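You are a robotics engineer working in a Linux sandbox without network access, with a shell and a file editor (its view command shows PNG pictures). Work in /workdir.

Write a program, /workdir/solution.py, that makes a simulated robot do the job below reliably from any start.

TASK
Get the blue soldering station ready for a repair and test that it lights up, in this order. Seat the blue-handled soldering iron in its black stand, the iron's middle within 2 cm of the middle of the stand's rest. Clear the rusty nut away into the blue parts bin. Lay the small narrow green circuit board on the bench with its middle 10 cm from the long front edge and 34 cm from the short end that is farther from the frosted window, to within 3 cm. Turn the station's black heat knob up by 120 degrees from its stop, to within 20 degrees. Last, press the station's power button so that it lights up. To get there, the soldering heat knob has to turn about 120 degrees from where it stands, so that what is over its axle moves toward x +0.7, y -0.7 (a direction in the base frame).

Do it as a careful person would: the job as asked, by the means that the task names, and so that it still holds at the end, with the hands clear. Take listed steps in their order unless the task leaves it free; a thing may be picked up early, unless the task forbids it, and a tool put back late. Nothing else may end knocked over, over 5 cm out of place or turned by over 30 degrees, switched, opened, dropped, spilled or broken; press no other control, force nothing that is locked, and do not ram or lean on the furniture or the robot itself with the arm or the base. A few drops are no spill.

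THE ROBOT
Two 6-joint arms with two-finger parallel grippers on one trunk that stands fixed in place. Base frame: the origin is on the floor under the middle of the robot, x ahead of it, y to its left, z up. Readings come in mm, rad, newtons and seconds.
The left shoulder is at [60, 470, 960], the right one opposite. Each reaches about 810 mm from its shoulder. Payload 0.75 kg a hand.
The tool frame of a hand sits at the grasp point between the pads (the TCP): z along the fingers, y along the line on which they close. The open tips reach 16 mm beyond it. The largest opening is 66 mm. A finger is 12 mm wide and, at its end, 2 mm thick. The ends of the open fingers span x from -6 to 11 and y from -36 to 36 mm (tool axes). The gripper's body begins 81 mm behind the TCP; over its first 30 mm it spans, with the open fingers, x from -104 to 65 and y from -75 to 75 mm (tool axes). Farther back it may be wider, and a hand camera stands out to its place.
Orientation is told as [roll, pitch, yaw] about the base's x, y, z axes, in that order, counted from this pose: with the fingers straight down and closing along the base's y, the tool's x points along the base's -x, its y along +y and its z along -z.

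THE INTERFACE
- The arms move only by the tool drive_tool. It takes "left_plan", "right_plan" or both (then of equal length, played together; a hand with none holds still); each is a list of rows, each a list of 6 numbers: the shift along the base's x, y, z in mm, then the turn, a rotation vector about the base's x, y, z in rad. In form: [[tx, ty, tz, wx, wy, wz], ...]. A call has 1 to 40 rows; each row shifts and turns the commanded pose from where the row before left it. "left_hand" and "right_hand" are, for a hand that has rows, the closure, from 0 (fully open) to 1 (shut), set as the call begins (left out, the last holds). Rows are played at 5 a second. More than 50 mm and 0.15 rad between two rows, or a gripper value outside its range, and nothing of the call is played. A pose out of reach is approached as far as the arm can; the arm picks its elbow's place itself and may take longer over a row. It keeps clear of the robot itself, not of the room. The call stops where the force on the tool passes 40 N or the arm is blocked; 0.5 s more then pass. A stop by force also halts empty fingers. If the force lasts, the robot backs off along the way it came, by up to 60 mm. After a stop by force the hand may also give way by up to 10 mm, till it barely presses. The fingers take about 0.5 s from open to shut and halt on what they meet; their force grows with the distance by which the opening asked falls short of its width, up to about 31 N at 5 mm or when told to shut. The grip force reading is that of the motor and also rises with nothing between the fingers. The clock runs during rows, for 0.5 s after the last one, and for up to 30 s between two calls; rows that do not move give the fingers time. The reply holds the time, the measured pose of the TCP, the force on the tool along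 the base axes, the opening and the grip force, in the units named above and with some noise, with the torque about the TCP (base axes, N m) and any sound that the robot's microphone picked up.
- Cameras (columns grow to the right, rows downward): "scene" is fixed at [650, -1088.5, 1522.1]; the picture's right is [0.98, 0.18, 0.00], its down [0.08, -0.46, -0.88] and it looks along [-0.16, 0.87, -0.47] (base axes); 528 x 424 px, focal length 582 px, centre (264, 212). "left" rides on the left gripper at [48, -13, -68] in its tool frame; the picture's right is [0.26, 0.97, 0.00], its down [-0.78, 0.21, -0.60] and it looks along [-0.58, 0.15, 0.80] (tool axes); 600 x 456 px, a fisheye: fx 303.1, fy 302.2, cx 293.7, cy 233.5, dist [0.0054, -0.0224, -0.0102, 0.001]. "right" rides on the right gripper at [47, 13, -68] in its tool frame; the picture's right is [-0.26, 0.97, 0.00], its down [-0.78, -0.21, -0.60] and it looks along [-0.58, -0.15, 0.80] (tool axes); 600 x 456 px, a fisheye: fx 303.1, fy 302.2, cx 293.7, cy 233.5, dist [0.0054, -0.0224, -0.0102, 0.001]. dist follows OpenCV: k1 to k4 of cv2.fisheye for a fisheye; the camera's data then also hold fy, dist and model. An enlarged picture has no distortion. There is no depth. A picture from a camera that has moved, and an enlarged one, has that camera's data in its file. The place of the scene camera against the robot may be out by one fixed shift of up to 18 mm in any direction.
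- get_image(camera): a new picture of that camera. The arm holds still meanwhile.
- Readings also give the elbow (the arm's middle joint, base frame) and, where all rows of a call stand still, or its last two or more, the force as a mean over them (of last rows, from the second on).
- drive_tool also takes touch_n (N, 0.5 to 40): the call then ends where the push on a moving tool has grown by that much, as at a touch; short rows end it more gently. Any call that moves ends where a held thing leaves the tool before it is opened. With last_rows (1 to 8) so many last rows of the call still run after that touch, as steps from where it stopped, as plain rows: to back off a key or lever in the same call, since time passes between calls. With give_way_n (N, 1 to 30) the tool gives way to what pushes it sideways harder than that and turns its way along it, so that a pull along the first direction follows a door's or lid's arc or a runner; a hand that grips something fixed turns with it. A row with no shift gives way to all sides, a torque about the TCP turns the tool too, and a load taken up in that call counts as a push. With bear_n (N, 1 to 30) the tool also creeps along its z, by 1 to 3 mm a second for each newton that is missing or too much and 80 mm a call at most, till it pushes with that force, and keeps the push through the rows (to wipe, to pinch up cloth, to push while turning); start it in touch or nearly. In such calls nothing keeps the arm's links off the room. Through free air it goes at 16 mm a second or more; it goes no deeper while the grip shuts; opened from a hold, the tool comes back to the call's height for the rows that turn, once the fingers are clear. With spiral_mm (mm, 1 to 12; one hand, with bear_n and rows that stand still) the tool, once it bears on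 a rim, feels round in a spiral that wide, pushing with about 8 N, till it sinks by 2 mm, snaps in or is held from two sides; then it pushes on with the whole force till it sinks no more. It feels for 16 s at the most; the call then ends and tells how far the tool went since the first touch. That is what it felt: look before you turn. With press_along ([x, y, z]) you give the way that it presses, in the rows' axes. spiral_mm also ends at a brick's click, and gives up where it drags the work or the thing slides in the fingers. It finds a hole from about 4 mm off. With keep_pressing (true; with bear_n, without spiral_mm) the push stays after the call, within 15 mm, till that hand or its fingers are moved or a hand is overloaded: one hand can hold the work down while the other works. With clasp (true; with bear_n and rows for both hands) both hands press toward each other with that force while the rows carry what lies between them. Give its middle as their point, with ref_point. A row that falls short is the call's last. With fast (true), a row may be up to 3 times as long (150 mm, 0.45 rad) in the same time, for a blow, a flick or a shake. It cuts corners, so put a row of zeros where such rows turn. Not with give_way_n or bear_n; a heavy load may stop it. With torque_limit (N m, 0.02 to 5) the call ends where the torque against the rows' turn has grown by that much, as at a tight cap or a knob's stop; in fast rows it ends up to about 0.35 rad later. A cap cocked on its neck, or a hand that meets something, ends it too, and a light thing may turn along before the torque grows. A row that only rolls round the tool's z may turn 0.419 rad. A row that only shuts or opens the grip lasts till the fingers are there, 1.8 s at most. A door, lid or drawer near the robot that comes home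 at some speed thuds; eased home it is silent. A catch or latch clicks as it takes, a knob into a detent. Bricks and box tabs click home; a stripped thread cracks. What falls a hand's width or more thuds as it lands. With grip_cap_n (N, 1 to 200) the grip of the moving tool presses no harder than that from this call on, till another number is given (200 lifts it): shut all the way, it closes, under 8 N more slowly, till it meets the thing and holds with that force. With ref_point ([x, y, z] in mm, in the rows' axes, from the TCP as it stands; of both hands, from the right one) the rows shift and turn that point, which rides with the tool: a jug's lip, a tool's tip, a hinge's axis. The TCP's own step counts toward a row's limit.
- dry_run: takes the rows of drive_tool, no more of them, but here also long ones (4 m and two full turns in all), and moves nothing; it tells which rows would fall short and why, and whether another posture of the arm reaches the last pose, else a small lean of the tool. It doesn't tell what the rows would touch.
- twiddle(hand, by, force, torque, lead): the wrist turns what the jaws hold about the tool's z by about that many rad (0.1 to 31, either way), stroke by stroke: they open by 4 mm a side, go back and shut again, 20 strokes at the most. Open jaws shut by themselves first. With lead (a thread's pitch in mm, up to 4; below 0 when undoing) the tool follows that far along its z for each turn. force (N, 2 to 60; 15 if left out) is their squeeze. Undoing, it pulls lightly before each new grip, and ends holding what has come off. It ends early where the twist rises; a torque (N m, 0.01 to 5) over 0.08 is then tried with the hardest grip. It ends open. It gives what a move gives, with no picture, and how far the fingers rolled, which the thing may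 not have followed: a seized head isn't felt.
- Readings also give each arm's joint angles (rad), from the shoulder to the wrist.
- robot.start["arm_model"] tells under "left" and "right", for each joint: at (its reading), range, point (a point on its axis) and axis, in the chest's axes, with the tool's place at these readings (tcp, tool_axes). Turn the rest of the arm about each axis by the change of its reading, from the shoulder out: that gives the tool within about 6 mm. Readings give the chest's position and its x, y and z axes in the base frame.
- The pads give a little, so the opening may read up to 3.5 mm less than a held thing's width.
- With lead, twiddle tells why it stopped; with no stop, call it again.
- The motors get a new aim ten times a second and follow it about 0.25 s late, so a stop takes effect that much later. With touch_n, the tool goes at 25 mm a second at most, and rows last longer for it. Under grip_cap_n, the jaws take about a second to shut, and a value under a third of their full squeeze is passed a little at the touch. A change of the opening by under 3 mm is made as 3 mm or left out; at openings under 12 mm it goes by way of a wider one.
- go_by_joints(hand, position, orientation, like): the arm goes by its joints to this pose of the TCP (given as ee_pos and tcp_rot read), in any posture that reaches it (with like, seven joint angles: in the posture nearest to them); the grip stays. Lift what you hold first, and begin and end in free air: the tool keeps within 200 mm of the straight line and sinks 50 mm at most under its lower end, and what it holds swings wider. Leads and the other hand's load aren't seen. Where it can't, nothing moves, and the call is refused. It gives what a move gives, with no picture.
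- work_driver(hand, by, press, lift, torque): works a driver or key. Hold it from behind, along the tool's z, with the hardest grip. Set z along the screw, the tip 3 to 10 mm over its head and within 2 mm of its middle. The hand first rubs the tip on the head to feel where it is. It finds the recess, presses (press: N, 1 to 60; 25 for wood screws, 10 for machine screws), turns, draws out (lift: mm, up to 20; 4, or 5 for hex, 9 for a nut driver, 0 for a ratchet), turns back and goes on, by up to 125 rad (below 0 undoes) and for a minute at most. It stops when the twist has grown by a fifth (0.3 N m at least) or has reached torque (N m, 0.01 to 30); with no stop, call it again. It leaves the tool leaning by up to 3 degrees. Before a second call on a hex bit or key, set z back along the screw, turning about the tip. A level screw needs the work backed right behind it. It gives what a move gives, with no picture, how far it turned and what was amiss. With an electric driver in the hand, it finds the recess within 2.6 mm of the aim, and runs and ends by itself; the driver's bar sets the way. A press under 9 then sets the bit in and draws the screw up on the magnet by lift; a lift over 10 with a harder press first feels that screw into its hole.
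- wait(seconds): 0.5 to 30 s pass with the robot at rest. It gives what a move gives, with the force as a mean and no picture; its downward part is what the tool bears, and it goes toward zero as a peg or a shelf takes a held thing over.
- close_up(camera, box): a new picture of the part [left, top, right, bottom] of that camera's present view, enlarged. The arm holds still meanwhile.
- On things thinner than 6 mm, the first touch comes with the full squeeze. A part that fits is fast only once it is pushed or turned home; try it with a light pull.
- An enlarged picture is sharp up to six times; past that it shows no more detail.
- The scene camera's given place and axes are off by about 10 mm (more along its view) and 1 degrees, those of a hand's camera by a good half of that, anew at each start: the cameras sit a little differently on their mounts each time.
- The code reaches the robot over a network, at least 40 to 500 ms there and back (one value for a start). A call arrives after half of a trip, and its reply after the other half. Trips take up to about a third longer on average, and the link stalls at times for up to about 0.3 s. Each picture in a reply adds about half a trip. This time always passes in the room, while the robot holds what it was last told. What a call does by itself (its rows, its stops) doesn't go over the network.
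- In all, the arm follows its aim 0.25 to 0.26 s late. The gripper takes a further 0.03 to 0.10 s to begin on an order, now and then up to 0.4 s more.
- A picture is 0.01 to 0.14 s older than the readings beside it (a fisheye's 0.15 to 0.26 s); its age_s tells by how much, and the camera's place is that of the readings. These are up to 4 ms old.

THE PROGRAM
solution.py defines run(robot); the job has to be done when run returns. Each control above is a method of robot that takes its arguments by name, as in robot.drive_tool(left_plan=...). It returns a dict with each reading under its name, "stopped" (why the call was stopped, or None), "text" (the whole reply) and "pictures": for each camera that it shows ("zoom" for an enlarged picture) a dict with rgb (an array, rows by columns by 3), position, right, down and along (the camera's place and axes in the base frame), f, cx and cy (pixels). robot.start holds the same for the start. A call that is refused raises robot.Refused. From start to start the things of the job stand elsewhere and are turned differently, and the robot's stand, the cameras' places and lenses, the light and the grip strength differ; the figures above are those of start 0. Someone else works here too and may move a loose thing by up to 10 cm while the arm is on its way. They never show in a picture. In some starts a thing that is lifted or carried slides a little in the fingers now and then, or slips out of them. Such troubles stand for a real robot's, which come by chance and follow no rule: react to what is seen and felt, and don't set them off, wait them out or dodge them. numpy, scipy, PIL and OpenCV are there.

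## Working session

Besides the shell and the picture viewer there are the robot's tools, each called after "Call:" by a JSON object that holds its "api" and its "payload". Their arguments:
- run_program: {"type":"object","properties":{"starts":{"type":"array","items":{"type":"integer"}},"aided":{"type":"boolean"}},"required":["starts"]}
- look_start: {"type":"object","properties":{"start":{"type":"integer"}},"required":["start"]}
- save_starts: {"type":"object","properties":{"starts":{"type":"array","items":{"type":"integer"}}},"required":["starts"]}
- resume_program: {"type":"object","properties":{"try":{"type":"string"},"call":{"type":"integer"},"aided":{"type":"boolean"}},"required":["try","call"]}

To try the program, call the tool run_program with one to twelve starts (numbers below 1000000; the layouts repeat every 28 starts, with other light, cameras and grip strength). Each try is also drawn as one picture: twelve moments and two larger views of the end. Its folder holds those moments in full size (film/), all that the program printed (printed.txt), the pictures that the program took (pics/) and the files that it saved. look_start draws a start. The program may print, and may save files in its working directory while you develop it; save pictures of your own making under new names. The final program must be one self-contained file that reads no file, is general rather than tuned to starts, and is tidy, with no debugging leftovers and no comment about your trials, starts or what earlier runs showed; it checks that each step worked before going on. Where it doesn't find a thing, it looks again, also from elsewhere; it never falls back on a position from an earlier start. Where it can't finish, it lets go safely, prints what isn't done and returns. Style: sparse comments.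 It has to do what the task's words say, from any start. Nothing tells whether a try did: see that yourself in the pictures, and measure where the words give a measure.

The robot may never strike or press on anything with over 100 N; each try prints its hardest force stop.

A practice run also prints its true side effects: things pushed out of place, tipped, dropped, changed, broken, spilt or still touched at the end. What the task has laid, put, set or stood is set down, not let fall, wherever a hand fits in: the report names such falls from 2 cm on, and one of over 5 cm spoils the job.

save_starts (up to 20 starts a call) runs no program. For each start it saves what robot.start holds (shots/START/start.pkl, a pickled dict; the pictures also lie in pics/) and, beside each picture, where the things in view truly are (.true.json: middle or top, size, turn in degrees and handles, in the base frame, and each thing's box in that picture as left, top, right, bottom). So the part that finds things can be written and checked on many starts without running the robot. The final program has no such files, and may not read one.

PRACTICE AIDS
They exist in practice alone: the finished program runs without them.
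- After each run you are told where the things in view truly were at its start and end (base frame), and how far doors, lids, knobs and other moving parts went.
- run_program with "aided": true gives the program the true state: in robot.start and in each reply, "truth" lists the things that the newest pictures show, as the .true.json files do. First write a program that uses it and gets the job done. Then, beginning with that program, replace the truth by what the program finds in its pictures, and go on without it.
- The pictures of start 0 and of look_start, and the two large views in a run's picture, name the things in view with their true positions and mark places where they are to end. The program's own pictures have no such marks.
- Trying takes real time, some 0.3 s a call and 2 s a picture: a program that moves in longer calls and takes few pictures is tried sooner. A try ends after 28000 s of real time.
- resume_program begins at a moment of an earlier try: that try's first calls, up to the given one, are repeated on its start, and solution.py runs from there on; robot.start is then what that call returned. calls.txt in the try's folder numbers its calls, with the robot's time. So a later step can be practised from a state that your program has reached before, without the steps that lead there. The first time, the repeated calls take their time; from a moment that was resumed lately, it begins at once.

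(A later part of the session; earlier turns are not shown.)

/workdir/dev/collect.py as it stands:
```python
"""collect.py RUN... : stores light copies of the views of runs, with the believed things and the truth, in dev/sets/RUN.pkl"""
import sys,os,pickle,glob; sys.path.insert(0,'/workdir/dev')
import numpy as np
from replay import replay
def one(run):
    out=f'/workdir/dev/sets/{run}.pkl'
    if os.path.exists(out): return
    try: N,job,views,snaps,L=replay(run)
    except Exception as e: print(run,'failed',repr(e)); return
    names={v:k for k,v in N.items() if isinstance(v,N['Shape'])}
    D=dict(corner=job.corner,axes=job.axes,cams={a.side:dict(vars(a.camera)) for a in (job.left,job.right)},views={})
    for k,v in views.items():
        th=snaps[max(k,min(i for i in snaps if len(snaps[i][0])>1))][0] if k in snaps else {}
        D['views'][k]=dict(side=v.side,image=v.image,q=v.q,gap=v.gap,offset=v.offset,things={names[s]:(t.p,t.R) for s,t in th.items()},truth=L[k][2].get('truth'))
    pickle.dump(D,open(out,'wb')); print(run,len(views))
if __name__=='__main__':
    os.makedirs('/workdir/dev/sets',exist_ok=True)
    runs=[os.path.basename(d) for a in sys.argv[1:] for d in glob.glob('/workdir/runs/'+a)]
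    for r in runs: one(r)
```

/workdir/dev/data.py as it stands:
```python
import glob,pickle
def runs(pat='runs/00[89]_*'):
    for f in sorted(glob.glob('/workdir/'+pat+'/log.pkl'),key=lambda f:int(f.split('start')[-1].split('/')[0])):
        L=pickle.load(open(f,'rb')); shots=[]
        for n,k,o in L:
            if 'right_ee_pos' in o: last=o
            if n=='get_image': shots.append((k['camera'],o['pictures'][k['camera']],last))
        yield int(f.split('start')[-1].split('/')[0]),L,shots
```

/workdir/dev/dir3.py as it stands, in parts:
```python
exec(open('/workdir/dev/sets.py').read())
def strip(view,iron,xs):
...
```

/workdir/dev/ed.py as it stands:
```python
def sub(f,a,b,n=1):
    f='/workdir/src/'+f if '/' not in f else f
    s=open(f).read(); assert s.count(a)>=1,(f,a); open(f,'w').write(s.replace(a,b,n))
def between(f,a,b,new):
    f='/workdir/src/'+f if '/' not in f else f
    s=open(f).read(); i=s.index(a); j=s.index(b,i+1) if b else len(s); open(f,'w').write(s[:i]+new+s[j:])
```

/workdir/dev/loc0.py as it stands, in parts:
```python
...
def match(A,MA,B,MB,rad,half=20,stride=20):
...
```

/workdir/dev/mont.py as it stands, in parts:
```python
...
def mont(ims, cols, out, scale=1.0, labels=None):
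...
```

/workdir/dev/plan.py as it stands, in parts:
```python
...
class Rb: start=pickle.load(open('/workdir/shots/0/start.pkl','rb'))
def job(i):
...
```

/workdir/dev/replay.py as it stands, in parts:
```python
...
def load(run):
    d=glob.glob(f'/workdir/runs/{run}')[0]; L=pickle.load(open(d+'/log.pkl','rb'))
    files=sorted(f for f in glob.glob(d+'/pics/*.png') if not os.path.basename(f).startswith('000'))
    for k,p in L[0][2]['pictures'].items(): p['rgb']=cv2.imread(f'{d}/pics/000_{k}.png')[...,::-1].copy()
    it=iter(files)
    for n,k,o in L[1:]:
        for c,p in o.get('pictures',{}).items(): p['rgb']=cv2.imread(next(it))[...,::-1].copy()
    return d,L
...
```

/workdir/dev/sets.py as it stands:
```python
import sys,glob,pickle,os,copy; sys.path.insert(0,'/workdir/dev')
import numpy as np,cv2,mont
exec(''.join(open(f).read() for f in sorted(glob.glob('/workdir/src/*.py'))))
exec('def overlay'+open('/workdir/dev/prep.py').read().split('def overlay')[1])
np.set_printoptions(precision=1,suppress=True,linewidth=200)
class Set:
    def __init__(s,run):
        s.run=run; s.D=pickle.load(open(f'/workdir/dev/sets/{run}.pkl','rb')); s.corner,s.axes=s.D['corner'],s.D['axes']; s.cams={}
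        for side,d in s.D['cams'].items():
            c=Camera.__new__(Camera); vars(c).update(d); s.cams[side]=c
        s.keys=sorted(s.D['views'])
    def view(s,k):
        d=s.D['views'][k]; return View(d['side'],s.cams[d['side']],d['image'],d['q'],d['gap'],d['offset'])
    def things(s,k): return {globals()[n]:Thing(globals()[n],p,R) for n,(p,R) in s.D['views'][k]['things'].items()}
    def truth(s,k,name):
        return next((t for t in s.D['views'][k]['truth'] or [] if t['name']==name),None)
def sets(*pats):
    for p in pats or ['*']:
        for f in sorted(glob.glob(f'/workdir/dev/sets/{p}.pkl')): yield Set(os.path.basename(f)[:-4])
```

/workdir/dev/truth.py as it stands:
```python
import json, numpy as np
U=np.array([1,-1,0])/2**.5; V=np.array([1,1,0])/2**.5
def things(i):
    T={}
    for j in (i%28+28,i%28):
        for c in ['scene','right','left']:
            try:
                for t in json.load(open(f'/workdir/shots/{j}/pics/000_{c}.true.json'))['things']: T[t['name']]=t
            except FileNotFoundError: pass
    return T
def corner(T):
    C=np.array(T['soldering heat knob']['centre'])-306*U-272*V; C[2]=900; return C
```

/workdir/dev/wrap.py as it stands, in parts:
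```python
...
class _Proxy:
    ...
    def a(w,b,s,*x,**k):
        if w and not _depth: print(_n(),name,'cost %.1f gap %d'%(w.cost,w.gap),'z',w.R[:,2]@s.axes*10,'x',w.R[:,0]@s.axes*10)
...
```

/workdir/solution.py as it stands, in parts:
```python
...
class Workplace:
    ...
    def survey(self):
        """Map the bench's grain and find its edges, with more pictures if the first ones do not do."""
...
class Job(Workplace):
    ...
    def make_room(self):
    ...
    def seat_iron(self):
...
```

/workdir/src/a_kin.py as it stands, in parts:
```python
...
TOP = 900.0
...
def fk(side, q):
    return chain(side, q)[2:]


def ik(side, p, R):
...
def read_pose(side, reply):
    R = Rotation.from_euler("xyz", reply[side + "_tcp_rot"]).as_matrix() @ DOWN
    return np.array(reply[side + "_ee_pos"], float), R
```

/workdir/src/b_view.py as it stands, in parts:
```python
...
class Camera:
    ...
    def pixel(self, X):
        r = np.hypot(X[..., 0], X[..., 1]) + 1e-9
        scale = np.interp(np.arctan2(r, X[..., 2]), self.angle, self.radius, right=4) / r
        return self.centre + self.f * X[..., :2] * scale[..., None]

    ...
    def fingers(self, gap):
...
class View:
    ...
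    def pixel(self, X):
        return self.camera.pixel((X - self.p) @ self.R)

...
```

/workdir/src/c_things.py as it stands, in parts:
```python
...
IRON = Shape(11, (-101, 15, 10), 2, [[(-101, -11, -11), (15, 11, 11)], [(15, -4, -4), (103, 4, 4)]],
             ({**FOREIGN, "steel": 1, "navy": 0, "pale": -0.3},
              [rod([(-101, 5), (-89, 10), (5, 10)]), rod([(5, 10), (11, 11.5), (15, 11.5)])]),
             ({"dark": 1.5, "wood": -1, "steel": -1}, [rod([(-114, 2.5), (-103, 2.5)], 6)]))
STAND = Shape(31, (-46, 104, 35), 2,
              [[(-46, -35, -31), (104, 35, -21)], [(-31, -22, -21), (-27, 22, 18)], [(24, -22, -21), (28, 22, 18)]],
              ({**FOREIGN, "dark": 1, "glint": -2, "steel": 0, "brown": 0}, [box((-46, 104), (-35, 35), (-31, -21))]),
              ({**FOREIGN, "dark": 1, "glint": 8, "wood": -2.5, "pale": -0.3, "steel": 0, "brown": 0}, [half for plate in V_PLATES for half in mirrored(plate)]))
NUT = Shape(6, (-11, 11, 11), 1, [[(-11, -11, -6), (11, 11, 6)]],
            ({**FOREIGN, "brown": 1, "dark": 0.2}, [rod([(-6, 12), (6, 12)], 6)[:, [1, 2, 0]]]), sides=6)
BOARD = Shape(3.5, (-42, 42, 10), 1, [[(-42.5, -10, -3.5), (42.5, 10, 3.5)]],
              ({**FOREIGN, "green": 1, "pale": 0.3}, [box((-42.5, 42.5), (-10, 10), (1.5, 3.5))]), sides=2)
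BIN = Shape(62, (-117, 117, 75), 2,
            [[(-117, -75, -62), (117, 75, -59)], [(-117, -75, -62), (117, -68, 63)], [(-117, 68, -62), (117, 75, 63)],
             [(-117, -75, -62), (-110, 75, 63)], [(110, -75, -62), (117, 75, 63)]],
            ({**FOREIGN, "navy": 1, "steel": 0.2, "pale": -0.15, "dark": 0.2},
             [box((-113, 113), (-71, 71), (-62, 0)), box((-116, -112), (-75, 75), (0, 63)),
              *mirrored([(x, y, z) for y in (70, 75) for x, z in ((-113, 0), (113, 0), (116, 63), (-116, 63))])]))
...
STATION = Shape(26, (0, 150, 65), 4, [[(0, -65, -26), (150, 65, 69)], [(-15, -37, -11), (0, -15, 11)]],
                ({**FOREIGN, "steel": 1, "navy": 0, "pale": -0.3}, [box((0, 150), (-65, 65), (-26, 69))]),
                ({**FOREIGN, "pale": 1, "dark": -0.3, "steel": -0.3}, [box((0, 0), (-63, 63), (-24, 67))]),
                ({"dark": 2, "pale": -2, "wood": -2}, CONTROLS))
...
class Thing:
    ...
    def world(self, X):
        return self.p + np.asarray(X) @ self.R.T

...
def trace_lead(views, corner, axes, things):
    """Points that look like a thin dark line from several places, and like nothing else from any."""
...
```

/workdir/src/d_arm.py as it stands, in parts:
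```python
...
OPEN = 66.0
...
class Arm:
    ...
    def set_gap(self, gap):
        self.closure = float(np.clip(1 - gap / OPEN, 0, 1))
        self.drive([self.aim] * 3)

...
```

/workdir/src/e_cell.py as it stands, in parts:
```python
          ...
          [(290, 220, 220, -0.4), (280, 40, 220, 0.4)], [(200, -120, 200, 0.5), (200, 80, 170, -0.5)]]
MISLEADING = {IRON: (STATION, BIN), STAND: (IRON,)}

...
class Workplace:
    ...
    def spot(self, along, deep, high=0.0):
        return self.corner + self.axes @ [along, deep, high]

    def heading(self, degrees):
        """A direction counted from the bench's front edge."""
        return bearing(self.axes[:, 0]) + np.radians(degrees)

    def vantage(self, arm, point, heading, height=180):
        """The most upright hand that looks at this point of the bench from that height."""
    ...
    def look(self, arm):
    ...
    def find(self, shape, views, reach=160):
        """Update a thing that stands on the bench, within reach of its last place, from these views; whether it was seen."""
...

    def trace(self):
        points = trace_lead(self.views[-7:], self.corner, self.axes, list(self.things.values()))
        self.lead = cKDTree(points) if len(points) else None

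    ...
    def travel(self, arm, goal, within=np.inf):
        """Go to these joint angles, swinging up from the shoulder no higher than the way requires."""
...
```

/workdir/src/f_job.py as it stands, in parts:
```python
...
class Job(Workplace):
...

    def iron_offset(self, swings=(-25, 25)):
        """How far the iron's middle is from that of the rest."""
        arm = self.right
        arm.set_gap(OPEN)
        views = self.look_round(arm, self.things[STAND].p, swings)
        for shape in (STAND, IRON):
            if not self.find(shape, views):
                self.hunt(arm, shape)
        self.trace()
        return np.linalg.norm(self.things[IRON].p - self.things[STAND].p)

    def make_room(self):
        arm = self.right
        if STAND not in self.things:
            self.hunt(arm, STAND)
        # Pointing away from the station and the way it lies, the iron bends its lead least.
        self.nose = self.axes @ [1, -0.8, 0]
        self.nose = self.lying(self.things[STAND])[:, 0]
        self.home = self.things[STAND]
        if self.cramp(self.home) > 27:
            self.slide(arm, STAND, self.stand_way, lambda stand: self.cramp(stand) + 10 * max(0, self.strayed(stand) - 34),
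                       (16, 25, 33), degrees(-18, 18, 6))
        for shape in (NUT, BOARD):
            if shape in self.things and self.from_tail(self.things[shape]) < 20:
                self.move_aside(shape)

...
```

View /workdir/dev/b.png

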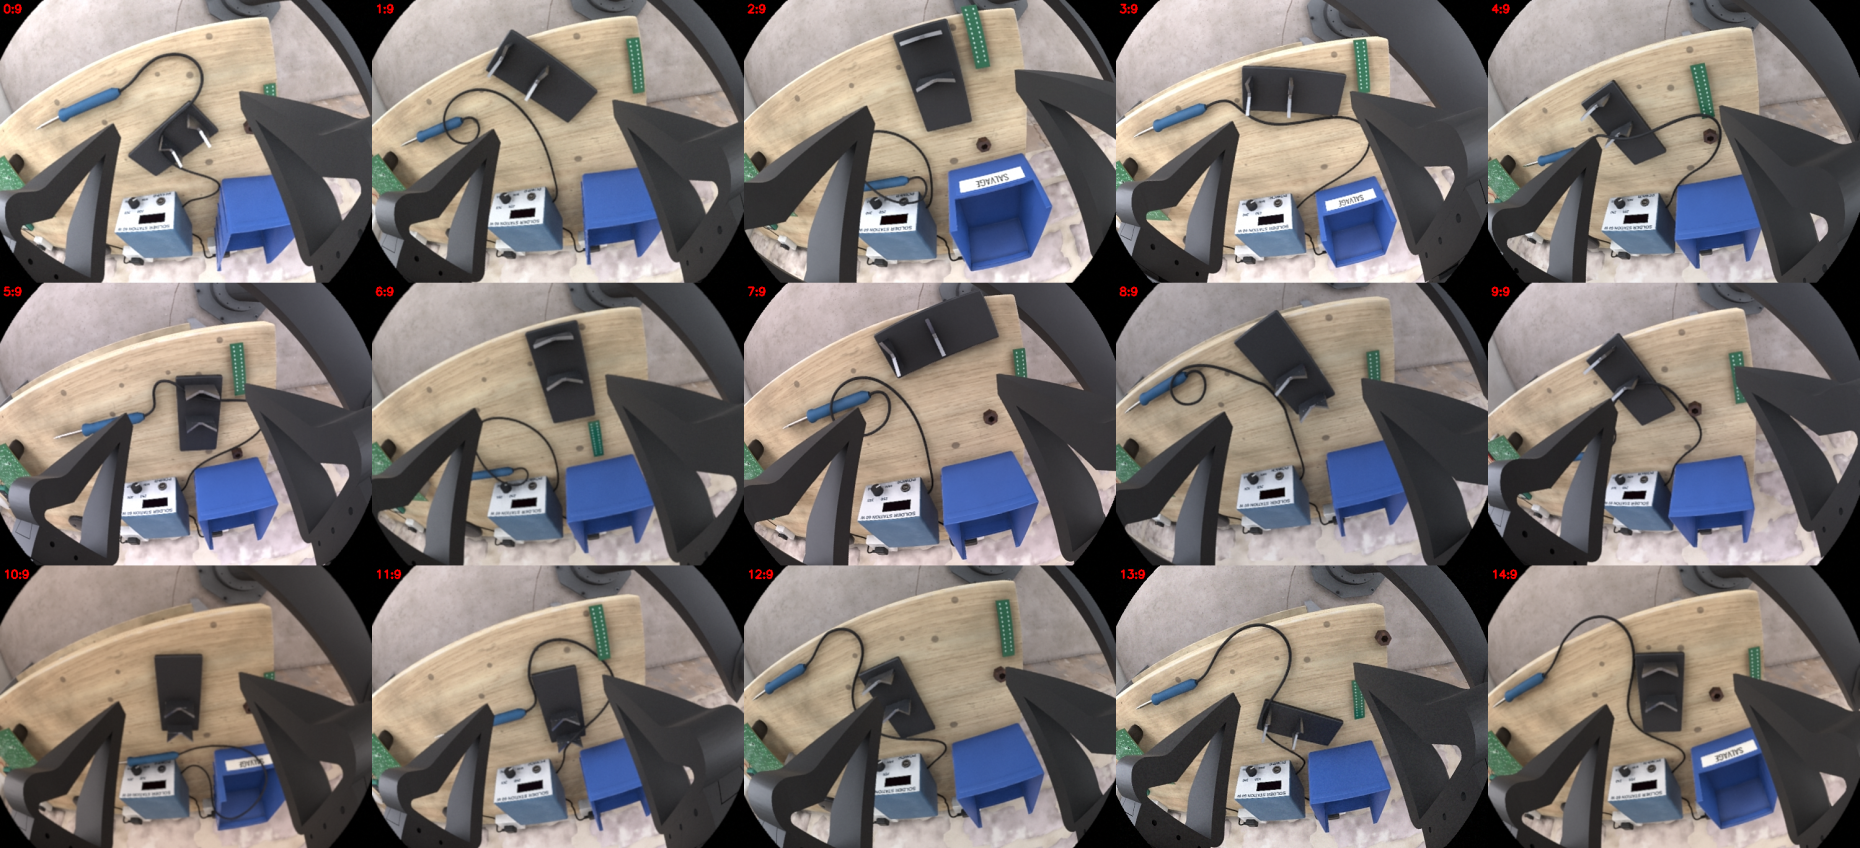

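View /workdir/dev/a.png

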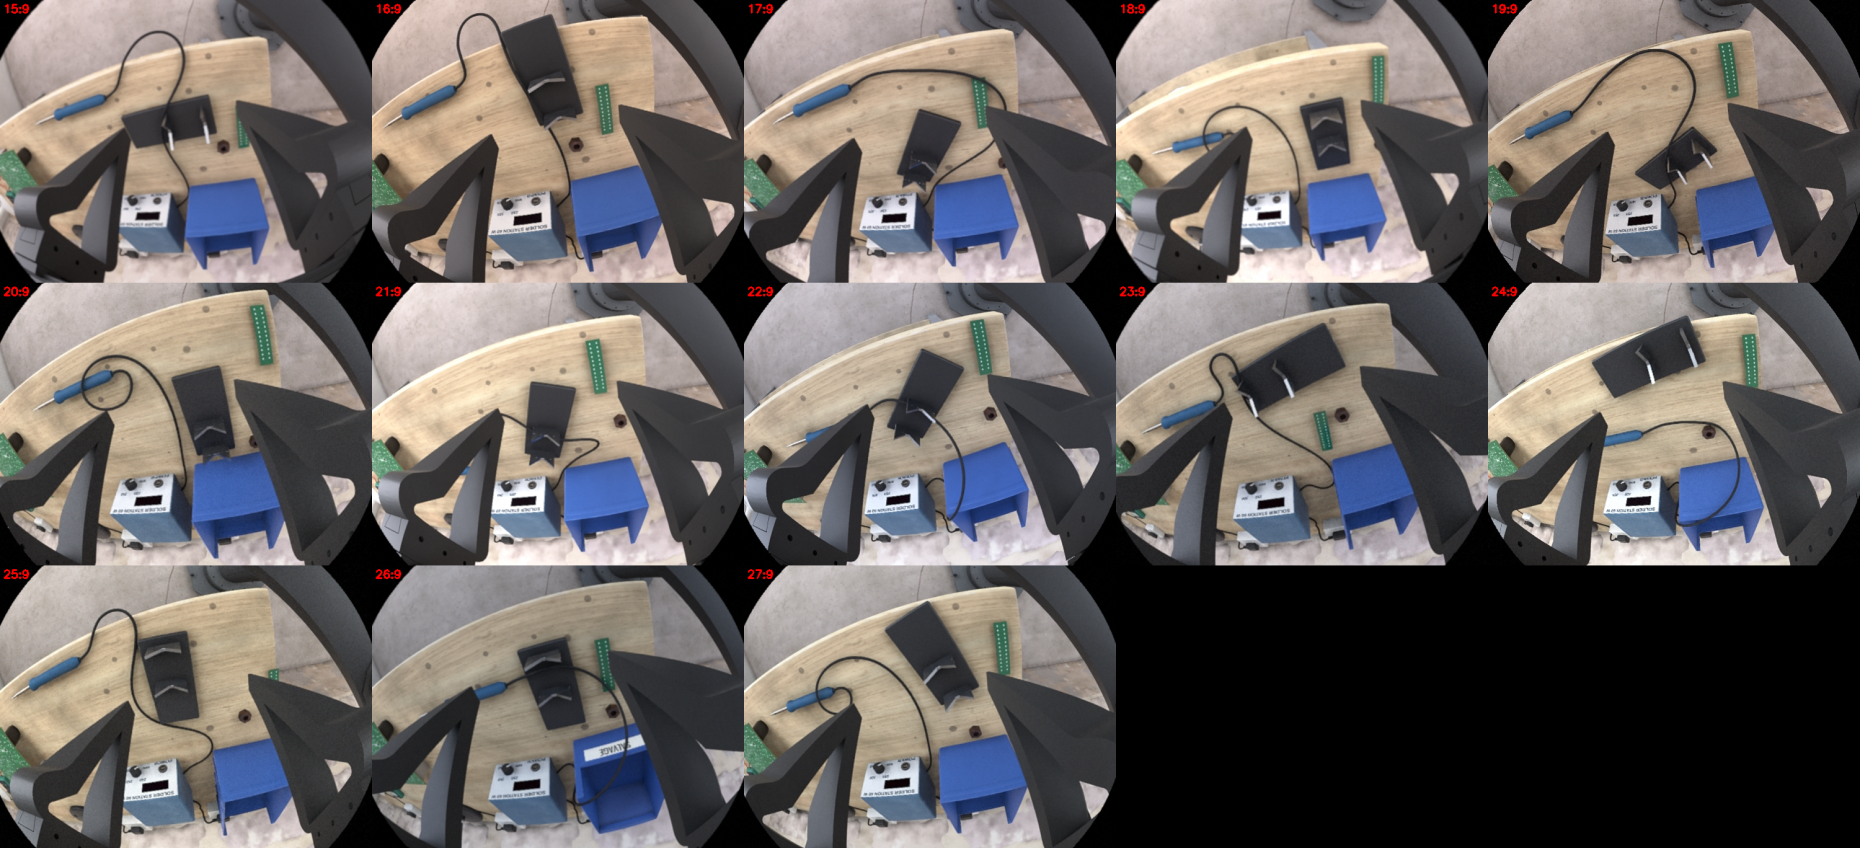

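```bash
cd /workdir; for r in 019_start5 019_start9 019_start13 018_start16 018_start6 019_start4 019_start26 019_start23 019_start1 019_start25; do timeout 300 python3 dev/collect.py $r; done 2>&1 | tail -12; ls dev/sets | tr '\n' ' '; grep -n "def overlay" -A14 dev/prep.py
```

```text
019_start5 43
Stopped: the iron is not in sight. Not done: nut in the bin, circuit board in its place, heat knob turned up, station switched on.
019_start9 34
019_start13 45
Stopped: the circuit board is not in sight. Not done: circuit board in its place, heat knob turned up, station switched on.
018_start16 33
018_start6 35
019_start4 35
019_start26 38
019_start23 44
019_start1 34
019_start25 36
013_start11.pkl 013_start26.pkl 013_start4.pkl 014_start0.pkl 014_start11.pkl 014_start4.pkl 017_start0.pkl 017_start10.pkl 017_start11.pkl 017_start15.pkl 017_start17.pkl 017_start2.pkl 017_start20.pkl 017_start21.pkl 017_start27.pkl 017_start3.pkl 017_start8.pkl 018_start16.pkl 018_start6.pkl 019_start1.pkl 019_start13.pkl 019_start23.pkl 019_start25.pkl 019_start26.pkl 019_start4.pkl 019_start5.pkl 019_start9.pkl 28:def overlay(v,things,gain=1.0):
29-    im=np.clip(v.image[...,::-1]*gain,0,255).astype(np.uint8).copy()
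30-    for t in things:
31-        if t is None: continue
32-        for layer,part in t.shape.parts:
33-            X=t.world(part); d=unit(X.mean(0)-v.p); a=unit(np.cross(d,[.1,.2,1])); b=np.cross(d,a); Y=X-v.p
34-            if (Y@d).min()<5: continue
35-            idx=cv2.convexHull((np.c_[Y@a,Y@b]/(Y@d)[:,None]).astype(np.float32),returnPoints=False)[:,0]
36-            Q=np.concatenate([np.linspace(X[i],X[j],8) for i,j in zip(idx,np.roll(idx,-1))])
37-            cv2.polylines(im,[(np.clip(v.pixel(Q),-2000,2000)*16).astype(np.int32)],True,[(0,255,0),(0,0,255),(255,0,255)][layer-1],1,cv2.LINE_AA,4)
38-    return im
39-
40-def planview(bench,F,X,label='',k=0.6,extra=None):
41-    c,B=bench; im=np.full((int(620*k),int(660*k),3),235,np.uint8)
42-    f=lambda P:(((np.atleast_2d(P)-c)@B)[:,:2]*[k,-k]+[100*k,500*k]).astype(np.int32)
```

```bash
cd /workdir; cat > dev/lead1.py <<'E'
exec(open('/workdir/dev/sets.py').read())
import time
def plan(S,things,X,label,k=1.0):
    im=np.full((int(456),int(520),3),235,np.uint8)
    f=lambda P:(((np.atleast_2d(P)-S.corner)@S.axes)[:,:2]*[k,-k]+[90*k,390*k]).astype(np.int32)
    cv2.polylines(im,[f(S.corner+np.array([[0,500,0],[0,0,0],[600,0,0]])@S.axes.T)],False,(0,0,0),1)
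    for t in things.values():
        for _,part in t.shape.parts: cv2.polylines(im,[cv2.convexHull(f(t.world(part)))],True,(0,120,0),1)
    if len(X):
        X=X[np.argsort(X[:,2])]
        col=cv2.applyColorMap(np.clip((X[:,2]-TOP)*255/150,0,255).astype(np.uint8)[:,None],cv2.COLORMAP_JET)[:,0]
        for p,c in zip(f(X),col): cv2.circle(im,tuple(map(int,p)),2,tuple(map(int,c)),-1)
    cv2.putText(im,label,(5,40),0,0.6,(0,0,0),1); return im
if __name__=='__main__':
    ims=[]
    for run,ks in (('019_start5',[32,34,38,40,42]),('019_start9',[59,61,65,67,69]),('018_start16',[87,89]),('019_start13',None),('018_start6',[80,82]),('019_start4',None)):
        S=Set(run); 
        if ks is None:
            n=[int(l.split()[0]) for l in open(f'/workdir/runs/{run}/trace.txt') if '# lay_board' in l][0]; ks=[k for k in S.keys if k<=n][-2:]
        V=[S.view(k) for k in ks]; T=S.things(ks[-1]); t=time.time()
        X=trace_lead(V,S.corner,S.axes,list(T.values())); print(run,ks,len(X),time.time()-t)
        ims+=[V[-2].image[...,::-1],plan(S,T,X,run)]
    mont.mont(ims,4,'/workdir/dev/a.png',0.72)
E
python3 dev/lead1.py
```

```text
Traceback (most recent call last):
  File "/workdir/dev/lead1.py", line 20, in <module>
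    V=[S.view(k) for k in ks]; T=S.things(ks[-1]); t=time.time()
       ~~~~~~^^^
  File "<string>", line 13, in view
KeyError: 38
```

```bash
cd /workdir; sed -i 's/V=\[S.view(k) for k in ks\]/ks=[k for k in ks if k in S.keys]; V=[S.view(k) for k in ks]/' dev/lead1.py; python3 dev/lead1.py
```

```text
019_start5 [32, 34, 40, 42] 1256 1.8993020057678223
019_start9 [59, 61, 67, 69] 1162 1.6612451076507568
018_start16 [87, 89] 675 1.3297514915466309
019_start13 [79, 81] 873 1.3864288330078125
018_start6 [80, 82] 809 1.2490136623382568
019_start4 [71, 73] 194 1.356189489364624
```

View /workdir/dev/a.png

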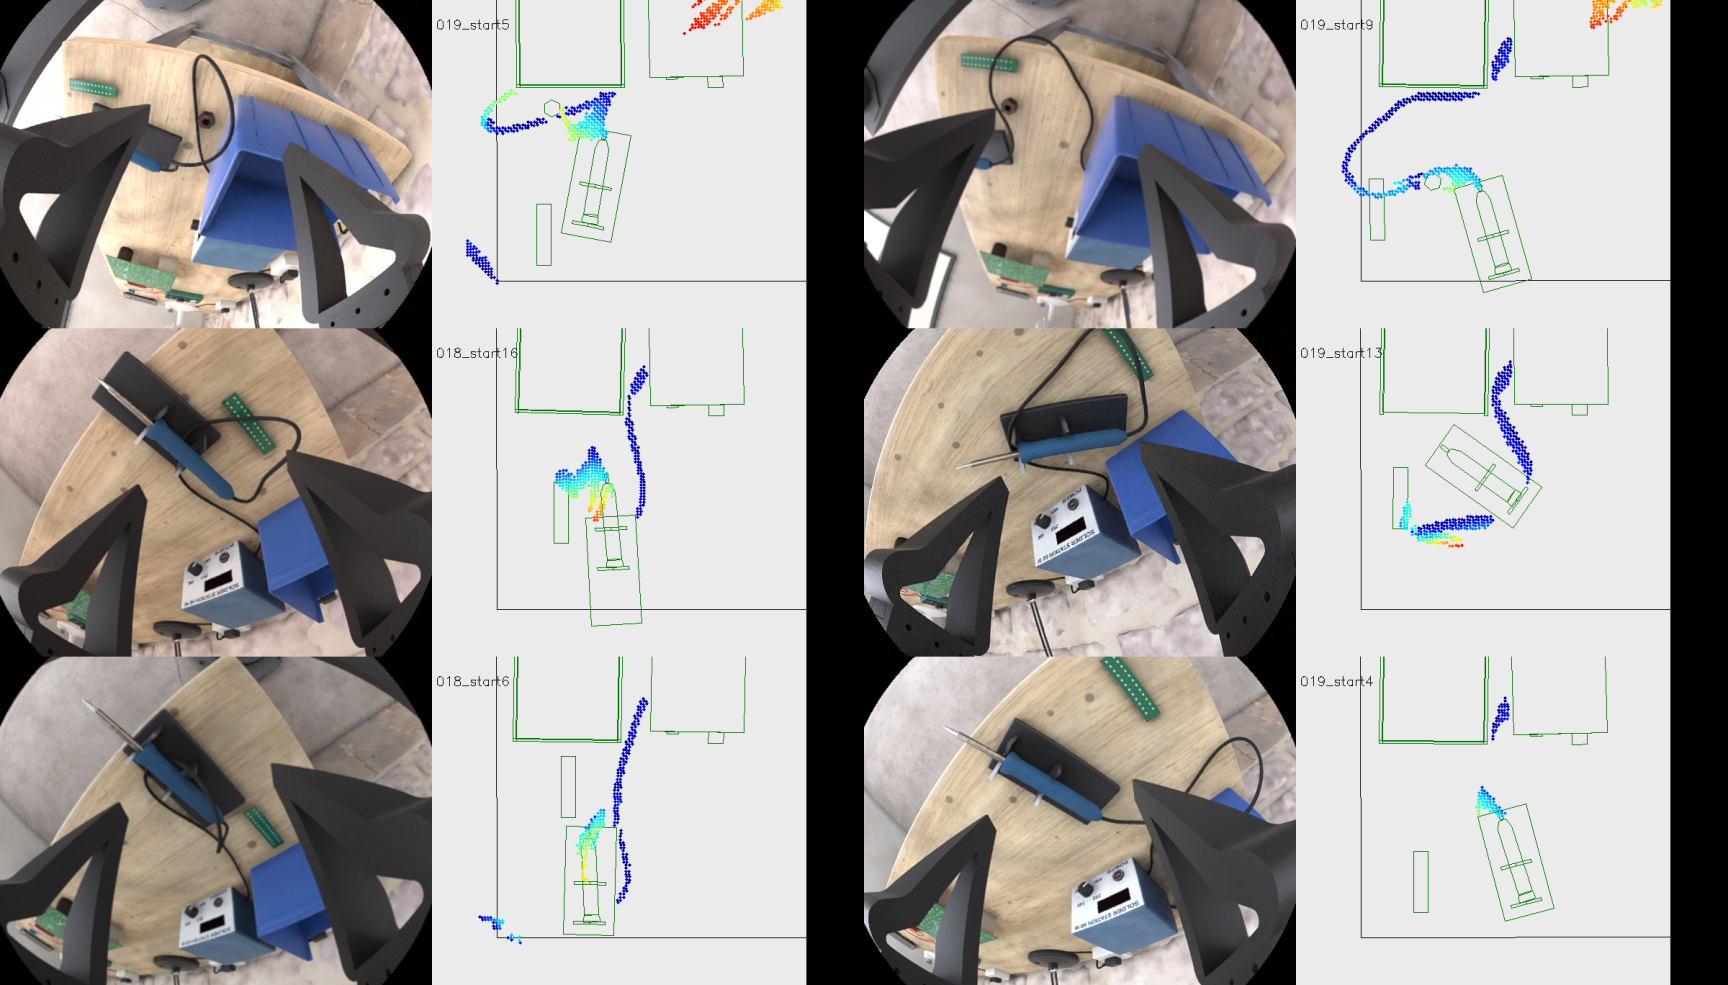

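```bash
cd /workdir; python3 - <<'E'
import pickle,glob,re,collections
for d in sorted(glob.glob('runs/01[789]*')):
    L=pickle.load(open(d+'/log.pkl','rb')); out=[]
    for i,(n,k,o) in enumerate(L):
        if o.get('stopped'):
            s='left' if 'left_plan' in k else 'right'
            out.append((i,s[0],'F' if 'passed its limit' in o['stopped'] else o['stopped'][:70],round(o[s+'_joint angles'][3],2),round(sum(x*x for x in o[s+'_force'])**.5)))
    if out: print(d[5:],*out[:6])
for r,i in (('019_start5',50),('019_start5',57),('018_start18',None),('018_start2',None),('019_start12',None),('019_start9',32)):
    L=pickle.load(open(f'runs/{r}/log.pkl','rb'))
    i=i or [j for j,l in enumerate(L) if l[2].get('stopped')][0]
    print(r,i,L[i][2]['stopped'],'|',[x for x in L[i][2]['text'].split('\n') if not re.match(r'(left_|right_|t:|chest)',x)][:3])
E
```

```text
017_start17 (65, 'l', 'stopped in row 15 (left hand): the held thing left the tool; the comma', 1.02, 15)
017_start2 (29, 'r', 'stopped in row 21 (right hand): the held thing left the tool; the comm', 1.02, 14) (40, 'r', 'stopped in row 31 (right hand): the held thing left the tool; the comm', 0.77, 13)
017_start21 (68, 'l', 'F', 0.59, 32)
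017_start8 (17, 'r', 'F', 0.92, 3)
018_start11 (37, 'r', 'F', 0.57, 27) (38, 'r', 'F', 0.64, 7) (42, 'r', 'F', 0.68, 5)
018_start18 (46, 'r', 'F', 0.82, 21) (47, 'r', 'F', 0.81, 14) (48, 'r', 'F', 0.82, 8) (49, 'r', 'F', 0.84, 20) (50, 'r', 'F', 0.83, 22) (51, 'r', 'F', 0.85, 16)
018_start2 (73, 'l', 'F', 0.54, 24) (75, 'l', 'F', 0.53, 20) (78, 'l', 'F', 0.55, 23) (81, 'l', 'F', 0.55, 21)
018_start21 (69, 'l', 'F', 0.64, 6)
018_start24 (63, 'l', 'stopped in row 13 (left hand): the held thing left the tool; the comma', 1.0, 6)
018_start8 (67, 'l', 'F', 0.54, 24) (142, 'r', 'F', 0.45, 27) (143, 'r', 'F', 0.48, 8) (155, 'r', 'F', 0.56, 35) (156, 'r', 'F', 0.66, 34)
019_start12 (64, 'l', 'F', 0.53, 5) (67, 'l', 'F', 0.54, 9) (69, 'l', 'F', 0.55, 25)
019_start5 (50, 'l', 'F', 0.91, 4) (51, 'l', 'F', 0.9, 6) (52, 'l', 'F', 0.93, 10) (57, 'l', 'F', 0.56, 22)
019_start9 (18, 'r', 'stopped in row 7 (right hand): the held thing left the tool; the comma', 0.87, 13) (32, 'r', 'stopped in row 16 (right hand): the held thing left the tool; the comm', 1.28, 5)
019_start5 50 stopped in row 14 (left hand): the force on the tool passed its limit at 40 N (the readings are from after the stop); the commanded pose is now the measured one | ["left joints allow a turn about the tool's z of: [1.047, -4.887]", 'stops so far: 1, the hardest at 40 N', 'stopped in row 14 (left hand): the force on the tool passed its limit at 40 N (the readings are from after the stop); the commanded pose is now the measured one']
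019_start5 57 stopped in row 3 (left hand): the force on the tool passed its limit at 40 N (the readings are from after the stop); the commanded pose is now the measured one | ["left joints allow a turn about the tool's z of: [2.967, -3.142]", 'stops so far: 4, the hardest at 40 N', 'stopped in row 3 (left hand): the force on the tool passed its limit at 40 N (the readings are from after the stop); the commanded pose is now the measured one']
018_start18 46 stopped in row 17 (right hand): the force on the tool passed its limit at 40 N (the readings are from after the stop); the commanded pose is now the measured one | ["right joints allow a turn about the tool's z of: [3.491, -2.443]", 'stops so far: 1, the hardest at 40 N', 'stopped in row 17 (right hand): the force on the tool passed its limit at 40 N (the readings are from after the stop); the commanded pose is now the measured one']
018_start2 73 stopped in row 4 (left hand): the force on the tool passed its limit at 40 N (the readings are from after the stop); the commanded pose is now the measured one | ["left joints allow a turn about the tool's z of: [2.793, -3.142]", 'stops so far: 1, the hardest at 40 N', 'stopped in row 4 (left hand): the force on the tool passed its limit at 40 N (the readings are from after the stop); the commanded pose is now the measured one']
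019_start12 64 stopped in row 3 (left hand): the force on the tool passed its limit at 40 N (the readings are from after the stop); the commanded pose is now the measured one | ["left joints allow a turn about the tool's z of: [2.967, -2.967]", 'stops so far: 1, the hardest at 40 N', 'stopped in row 3 (left hand): the force on the tool passed its limit at 40 N (the readings are from after the stop); the commanded pose is now the measured one']
019_start9 32 stopped in row 16 (right hand): the held thing left the tool; the commanded pose is now the measured one | ["right joints allow a turn about the tool's z of: [4.014, -2.094]", 'stopped in row 16 (right hand): the held thing left the tool; the commanded pose is now the measured one']
```

```bash
cd /workdir; cat > dev/cov.py <<'E'
exec(open('/workdir/dev/plan.py').read())
rng=np.random.default_rng(0)
G=np.c_[rng.uniform(-30,330,1500),rng.uniform(0,285,1500),rng.uniform(0,1,1500)**2*130]
def cover(j,cands):
    arm=j.right; X=j.corner+G@j.axes.T; free=arm.camera.disc&~arm.camera.fingers(66); out={}
    for c in cands:
        try: q=j.vantage(arm,j.spot(*c[:2]),j.heading(90+c[2]),c[3])
        except Trouble: continue
        p,R=fk('right',q); p,R=p+R@arm.camera.p,R@arm.camera.R
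        px=np.rint(arm.camera.pixel((X-p)@R)).astype(int); ins=(px>=0).all(1)&(px[:,0]<600)&(px[:,1]<456)
        d=np.linalg.norm(X-p,axis=1); ok=free[px[:,1]*ins,px[:,0]*ins]&ins&(d<450); r=(X-p)/d[:,None]
        out[c]=(ok,r)
    return out
tang=rng.normal(size=(len(G),3))*[1,1,.5]; tang/=np.linalg.norm(tang,axis=1,keepdims=True)
def quality(C,keys):
    M=np.zeros((len(G),3,3)); n=0
    for k in keys:
        ok,r=C[k]; nrm=np.cross(r,tang); nrm/=np.linalg.norm(nrm,axis=1,keepdims=True); M+=ok[:,None,None]*nrm[:,:,None]*nrm[:,None]; n=n+ok
    e=np.linalg.eigvalsh(M)[:,1]
    return np.minimum(np.sqrt(np.maximum(e,0))/0.3,1).mean()*.5+.5*np.minimum(n,3).mean()/3,(n>=3).mean(),(n>=2).mean()
cands=list(itertools.product((20,80,140,200,260),(0,50,100,150,200),(-40,-20,0,20,40),(200,250)))
J=[job(i) for i in (0,7,12)]; Cs=[cover(j,cands) for j in J]; cands=[c for c in cands if all(c in C for C in Cs)]
for N in (4,5,6):
    keys=[]
    for it in range(2*N):
        if len(keys)==N: keys.pop(0)
        keys.append(max((c for c in cands if c not in keys),key=lambda c:sum(quality(C,keys+[c])[0] for C in Cs[1:])))
    print(N,keys,np.round([quality(C,keys) for C in Cs],2).tolist(),flush=True)
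E
timeout 550 python3 dev/cov.py; python3 - <<'E'
exec(open('/workdir/dev/plan.py').read())
print(ik('left',*read_pose('left',Rb.start))*10, Rb.start['left_joint angles'])
E
```

```text
4 [(20, 100, 20, 250), (200, 100, 40, 250), (80, 200, -40, 200), (200, 0, -20, 200)] [[0.89, 0.87, 0.99], [0.94, 0.87, 0.99], [0.89, 0.87, 0.99]]
5 [(80, 150, 20, 200), (200, 100, 40, 250), (80, 200, -40, 200), (200, 0, -20, 200), (20, 0, 0, 200)] [[0.95, 0.98, 1.0], [0.99, 0.97, 1.0], [0.95, 0.98, 1.0]]
6 [(80, 100, 20, 200), (200, 150, 40, 250), (20, 200, -40, 200), (200, 0, -20, 200), (20, 0, 0, 200), (200, 200, -40, 200)] [[0.97, 0.99, 1.0], [1.0, 0.99, 1.0], [0.97, 0.99, 1.0]]
[ 0.  -3.4 15.9 -0.  19.   0. ] [-0.002, -0.335, 0.0, 1.585, 0.002, 1.901, -0.003]
```

```bash
cd /workdir; cp -r src dev/src_018; python3 - <<'E'
exec(open('dev/ed.py').read())
print(open('dev/ed.py').read())
sub('src/e_cell.py','''MISLEADING =''','''# Bench places from which every part of the lead shows at least three times: along, deep, the hand's turn in degrees, height.
SCAN = [(200, 0, 70, 200), (20, 0, 90, 200), (80, 100, 110, 200), (200, 150, 130, 250), (200, 200, 50, 200), (20, 200, 50, 200)]
MISLEADING =''')
sub('src/e_cell.py','''    def trace(self):''','''    def scan(self):
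        """Look over the bench afresh."""
        arm, self.views = self.right, []
        arm.set_gap(OPEN)
        for along, deep, swing, high in SCAN:
            self.travel(arm, self.vantage(arm, self.spot(along, deep), self.heading(swing), high))
            self.look(arm)
        for shape in (BIN, STAND, IRON, NUT, BOARD):
            self.find(shape, self.views)
        self.trace()

    def trace(self):''')
between('src/f_job.py','''    def iron_offset(self''','''    def make_room''','''    def iron_offset(self):
        """How far the iron's middle is from that of the rest."""
        self.scan()
        return np.linalg.norm(self.things[IRON].p - self.things[STAND].p)

''')
sub('src/f_job.py','''        self.home = self.things[STAND]
''','''        self.home = self.things[STAND]
        if np.linalg.norm(self.home.p - 120 * self.nose - self.things[STATION].world([-10, 0, 0])) < 65:
            # Its lead would hang over the controls.
            self.nose = -self.nose
''')
E
cat dev/build.sh; grep -n "def iron_offset" -A8 src/f_job.py
```

```text
def sub(f,a,b,n=1):
    f='/workdir/src/'+f if '/' not in f else f
    s=open(f).read(); assert s.count(a)>=1,(f,a); open(f,'w').write(s.replace(a,b,n))
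def between(f,a,b,new):
    f='/workdir/src/'+f if '/' not in f else f
    s=open(f).read(); i=s.index(a); j=s.index(b,i+1) if b else len(s); open(f,'w').write(s[:i]+new+s[j:])

#!/bin/bash
# build.sh [final]: the practice build sends its chatter to trace.txt
cd /workdir
if [ "$1" = final ]; then cat src/*.py > solution.py; else
{ cat src/*.py; sed 's/\bprint(/_say(/g' dev/wrap.py; cat <<'PY'
def _say(*a):
    with open('trace.txt','a') as f: print(*a,file=f)
PY
} > solution.py; fi
python3 -c "exec(open('solution.py').read())"
238:    def iron_offset(self):
239-        """How far the iron's middle is from that of the rest."""
240-        self.scan()
241-        return np.linalg.norm(self.things[IRON].p - self.things[STAND].p)
242-
243-    def make_room(self):
244-        arm = self.right
245-        if STAND not in self.things:
246-            self.hunt(arm, STAND)
```

```bash
cd /workdir; dev/build.sh; cat >> solution.py <<'E'
class _Done(Exception): pass
_io=Job.iron_offset
def _once(s):
    r=_io(s)
    if r<40: raise _Done()
    return r
Job.iron_offset=_once
def _run(robot):
    job=Job(robot)
    try: job.survey(); job.make_room(); job.seat_iron()
    except _Done: pass
E
python3 -c "exec(open('solution.py').read())"
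```

```text
(no output)
```

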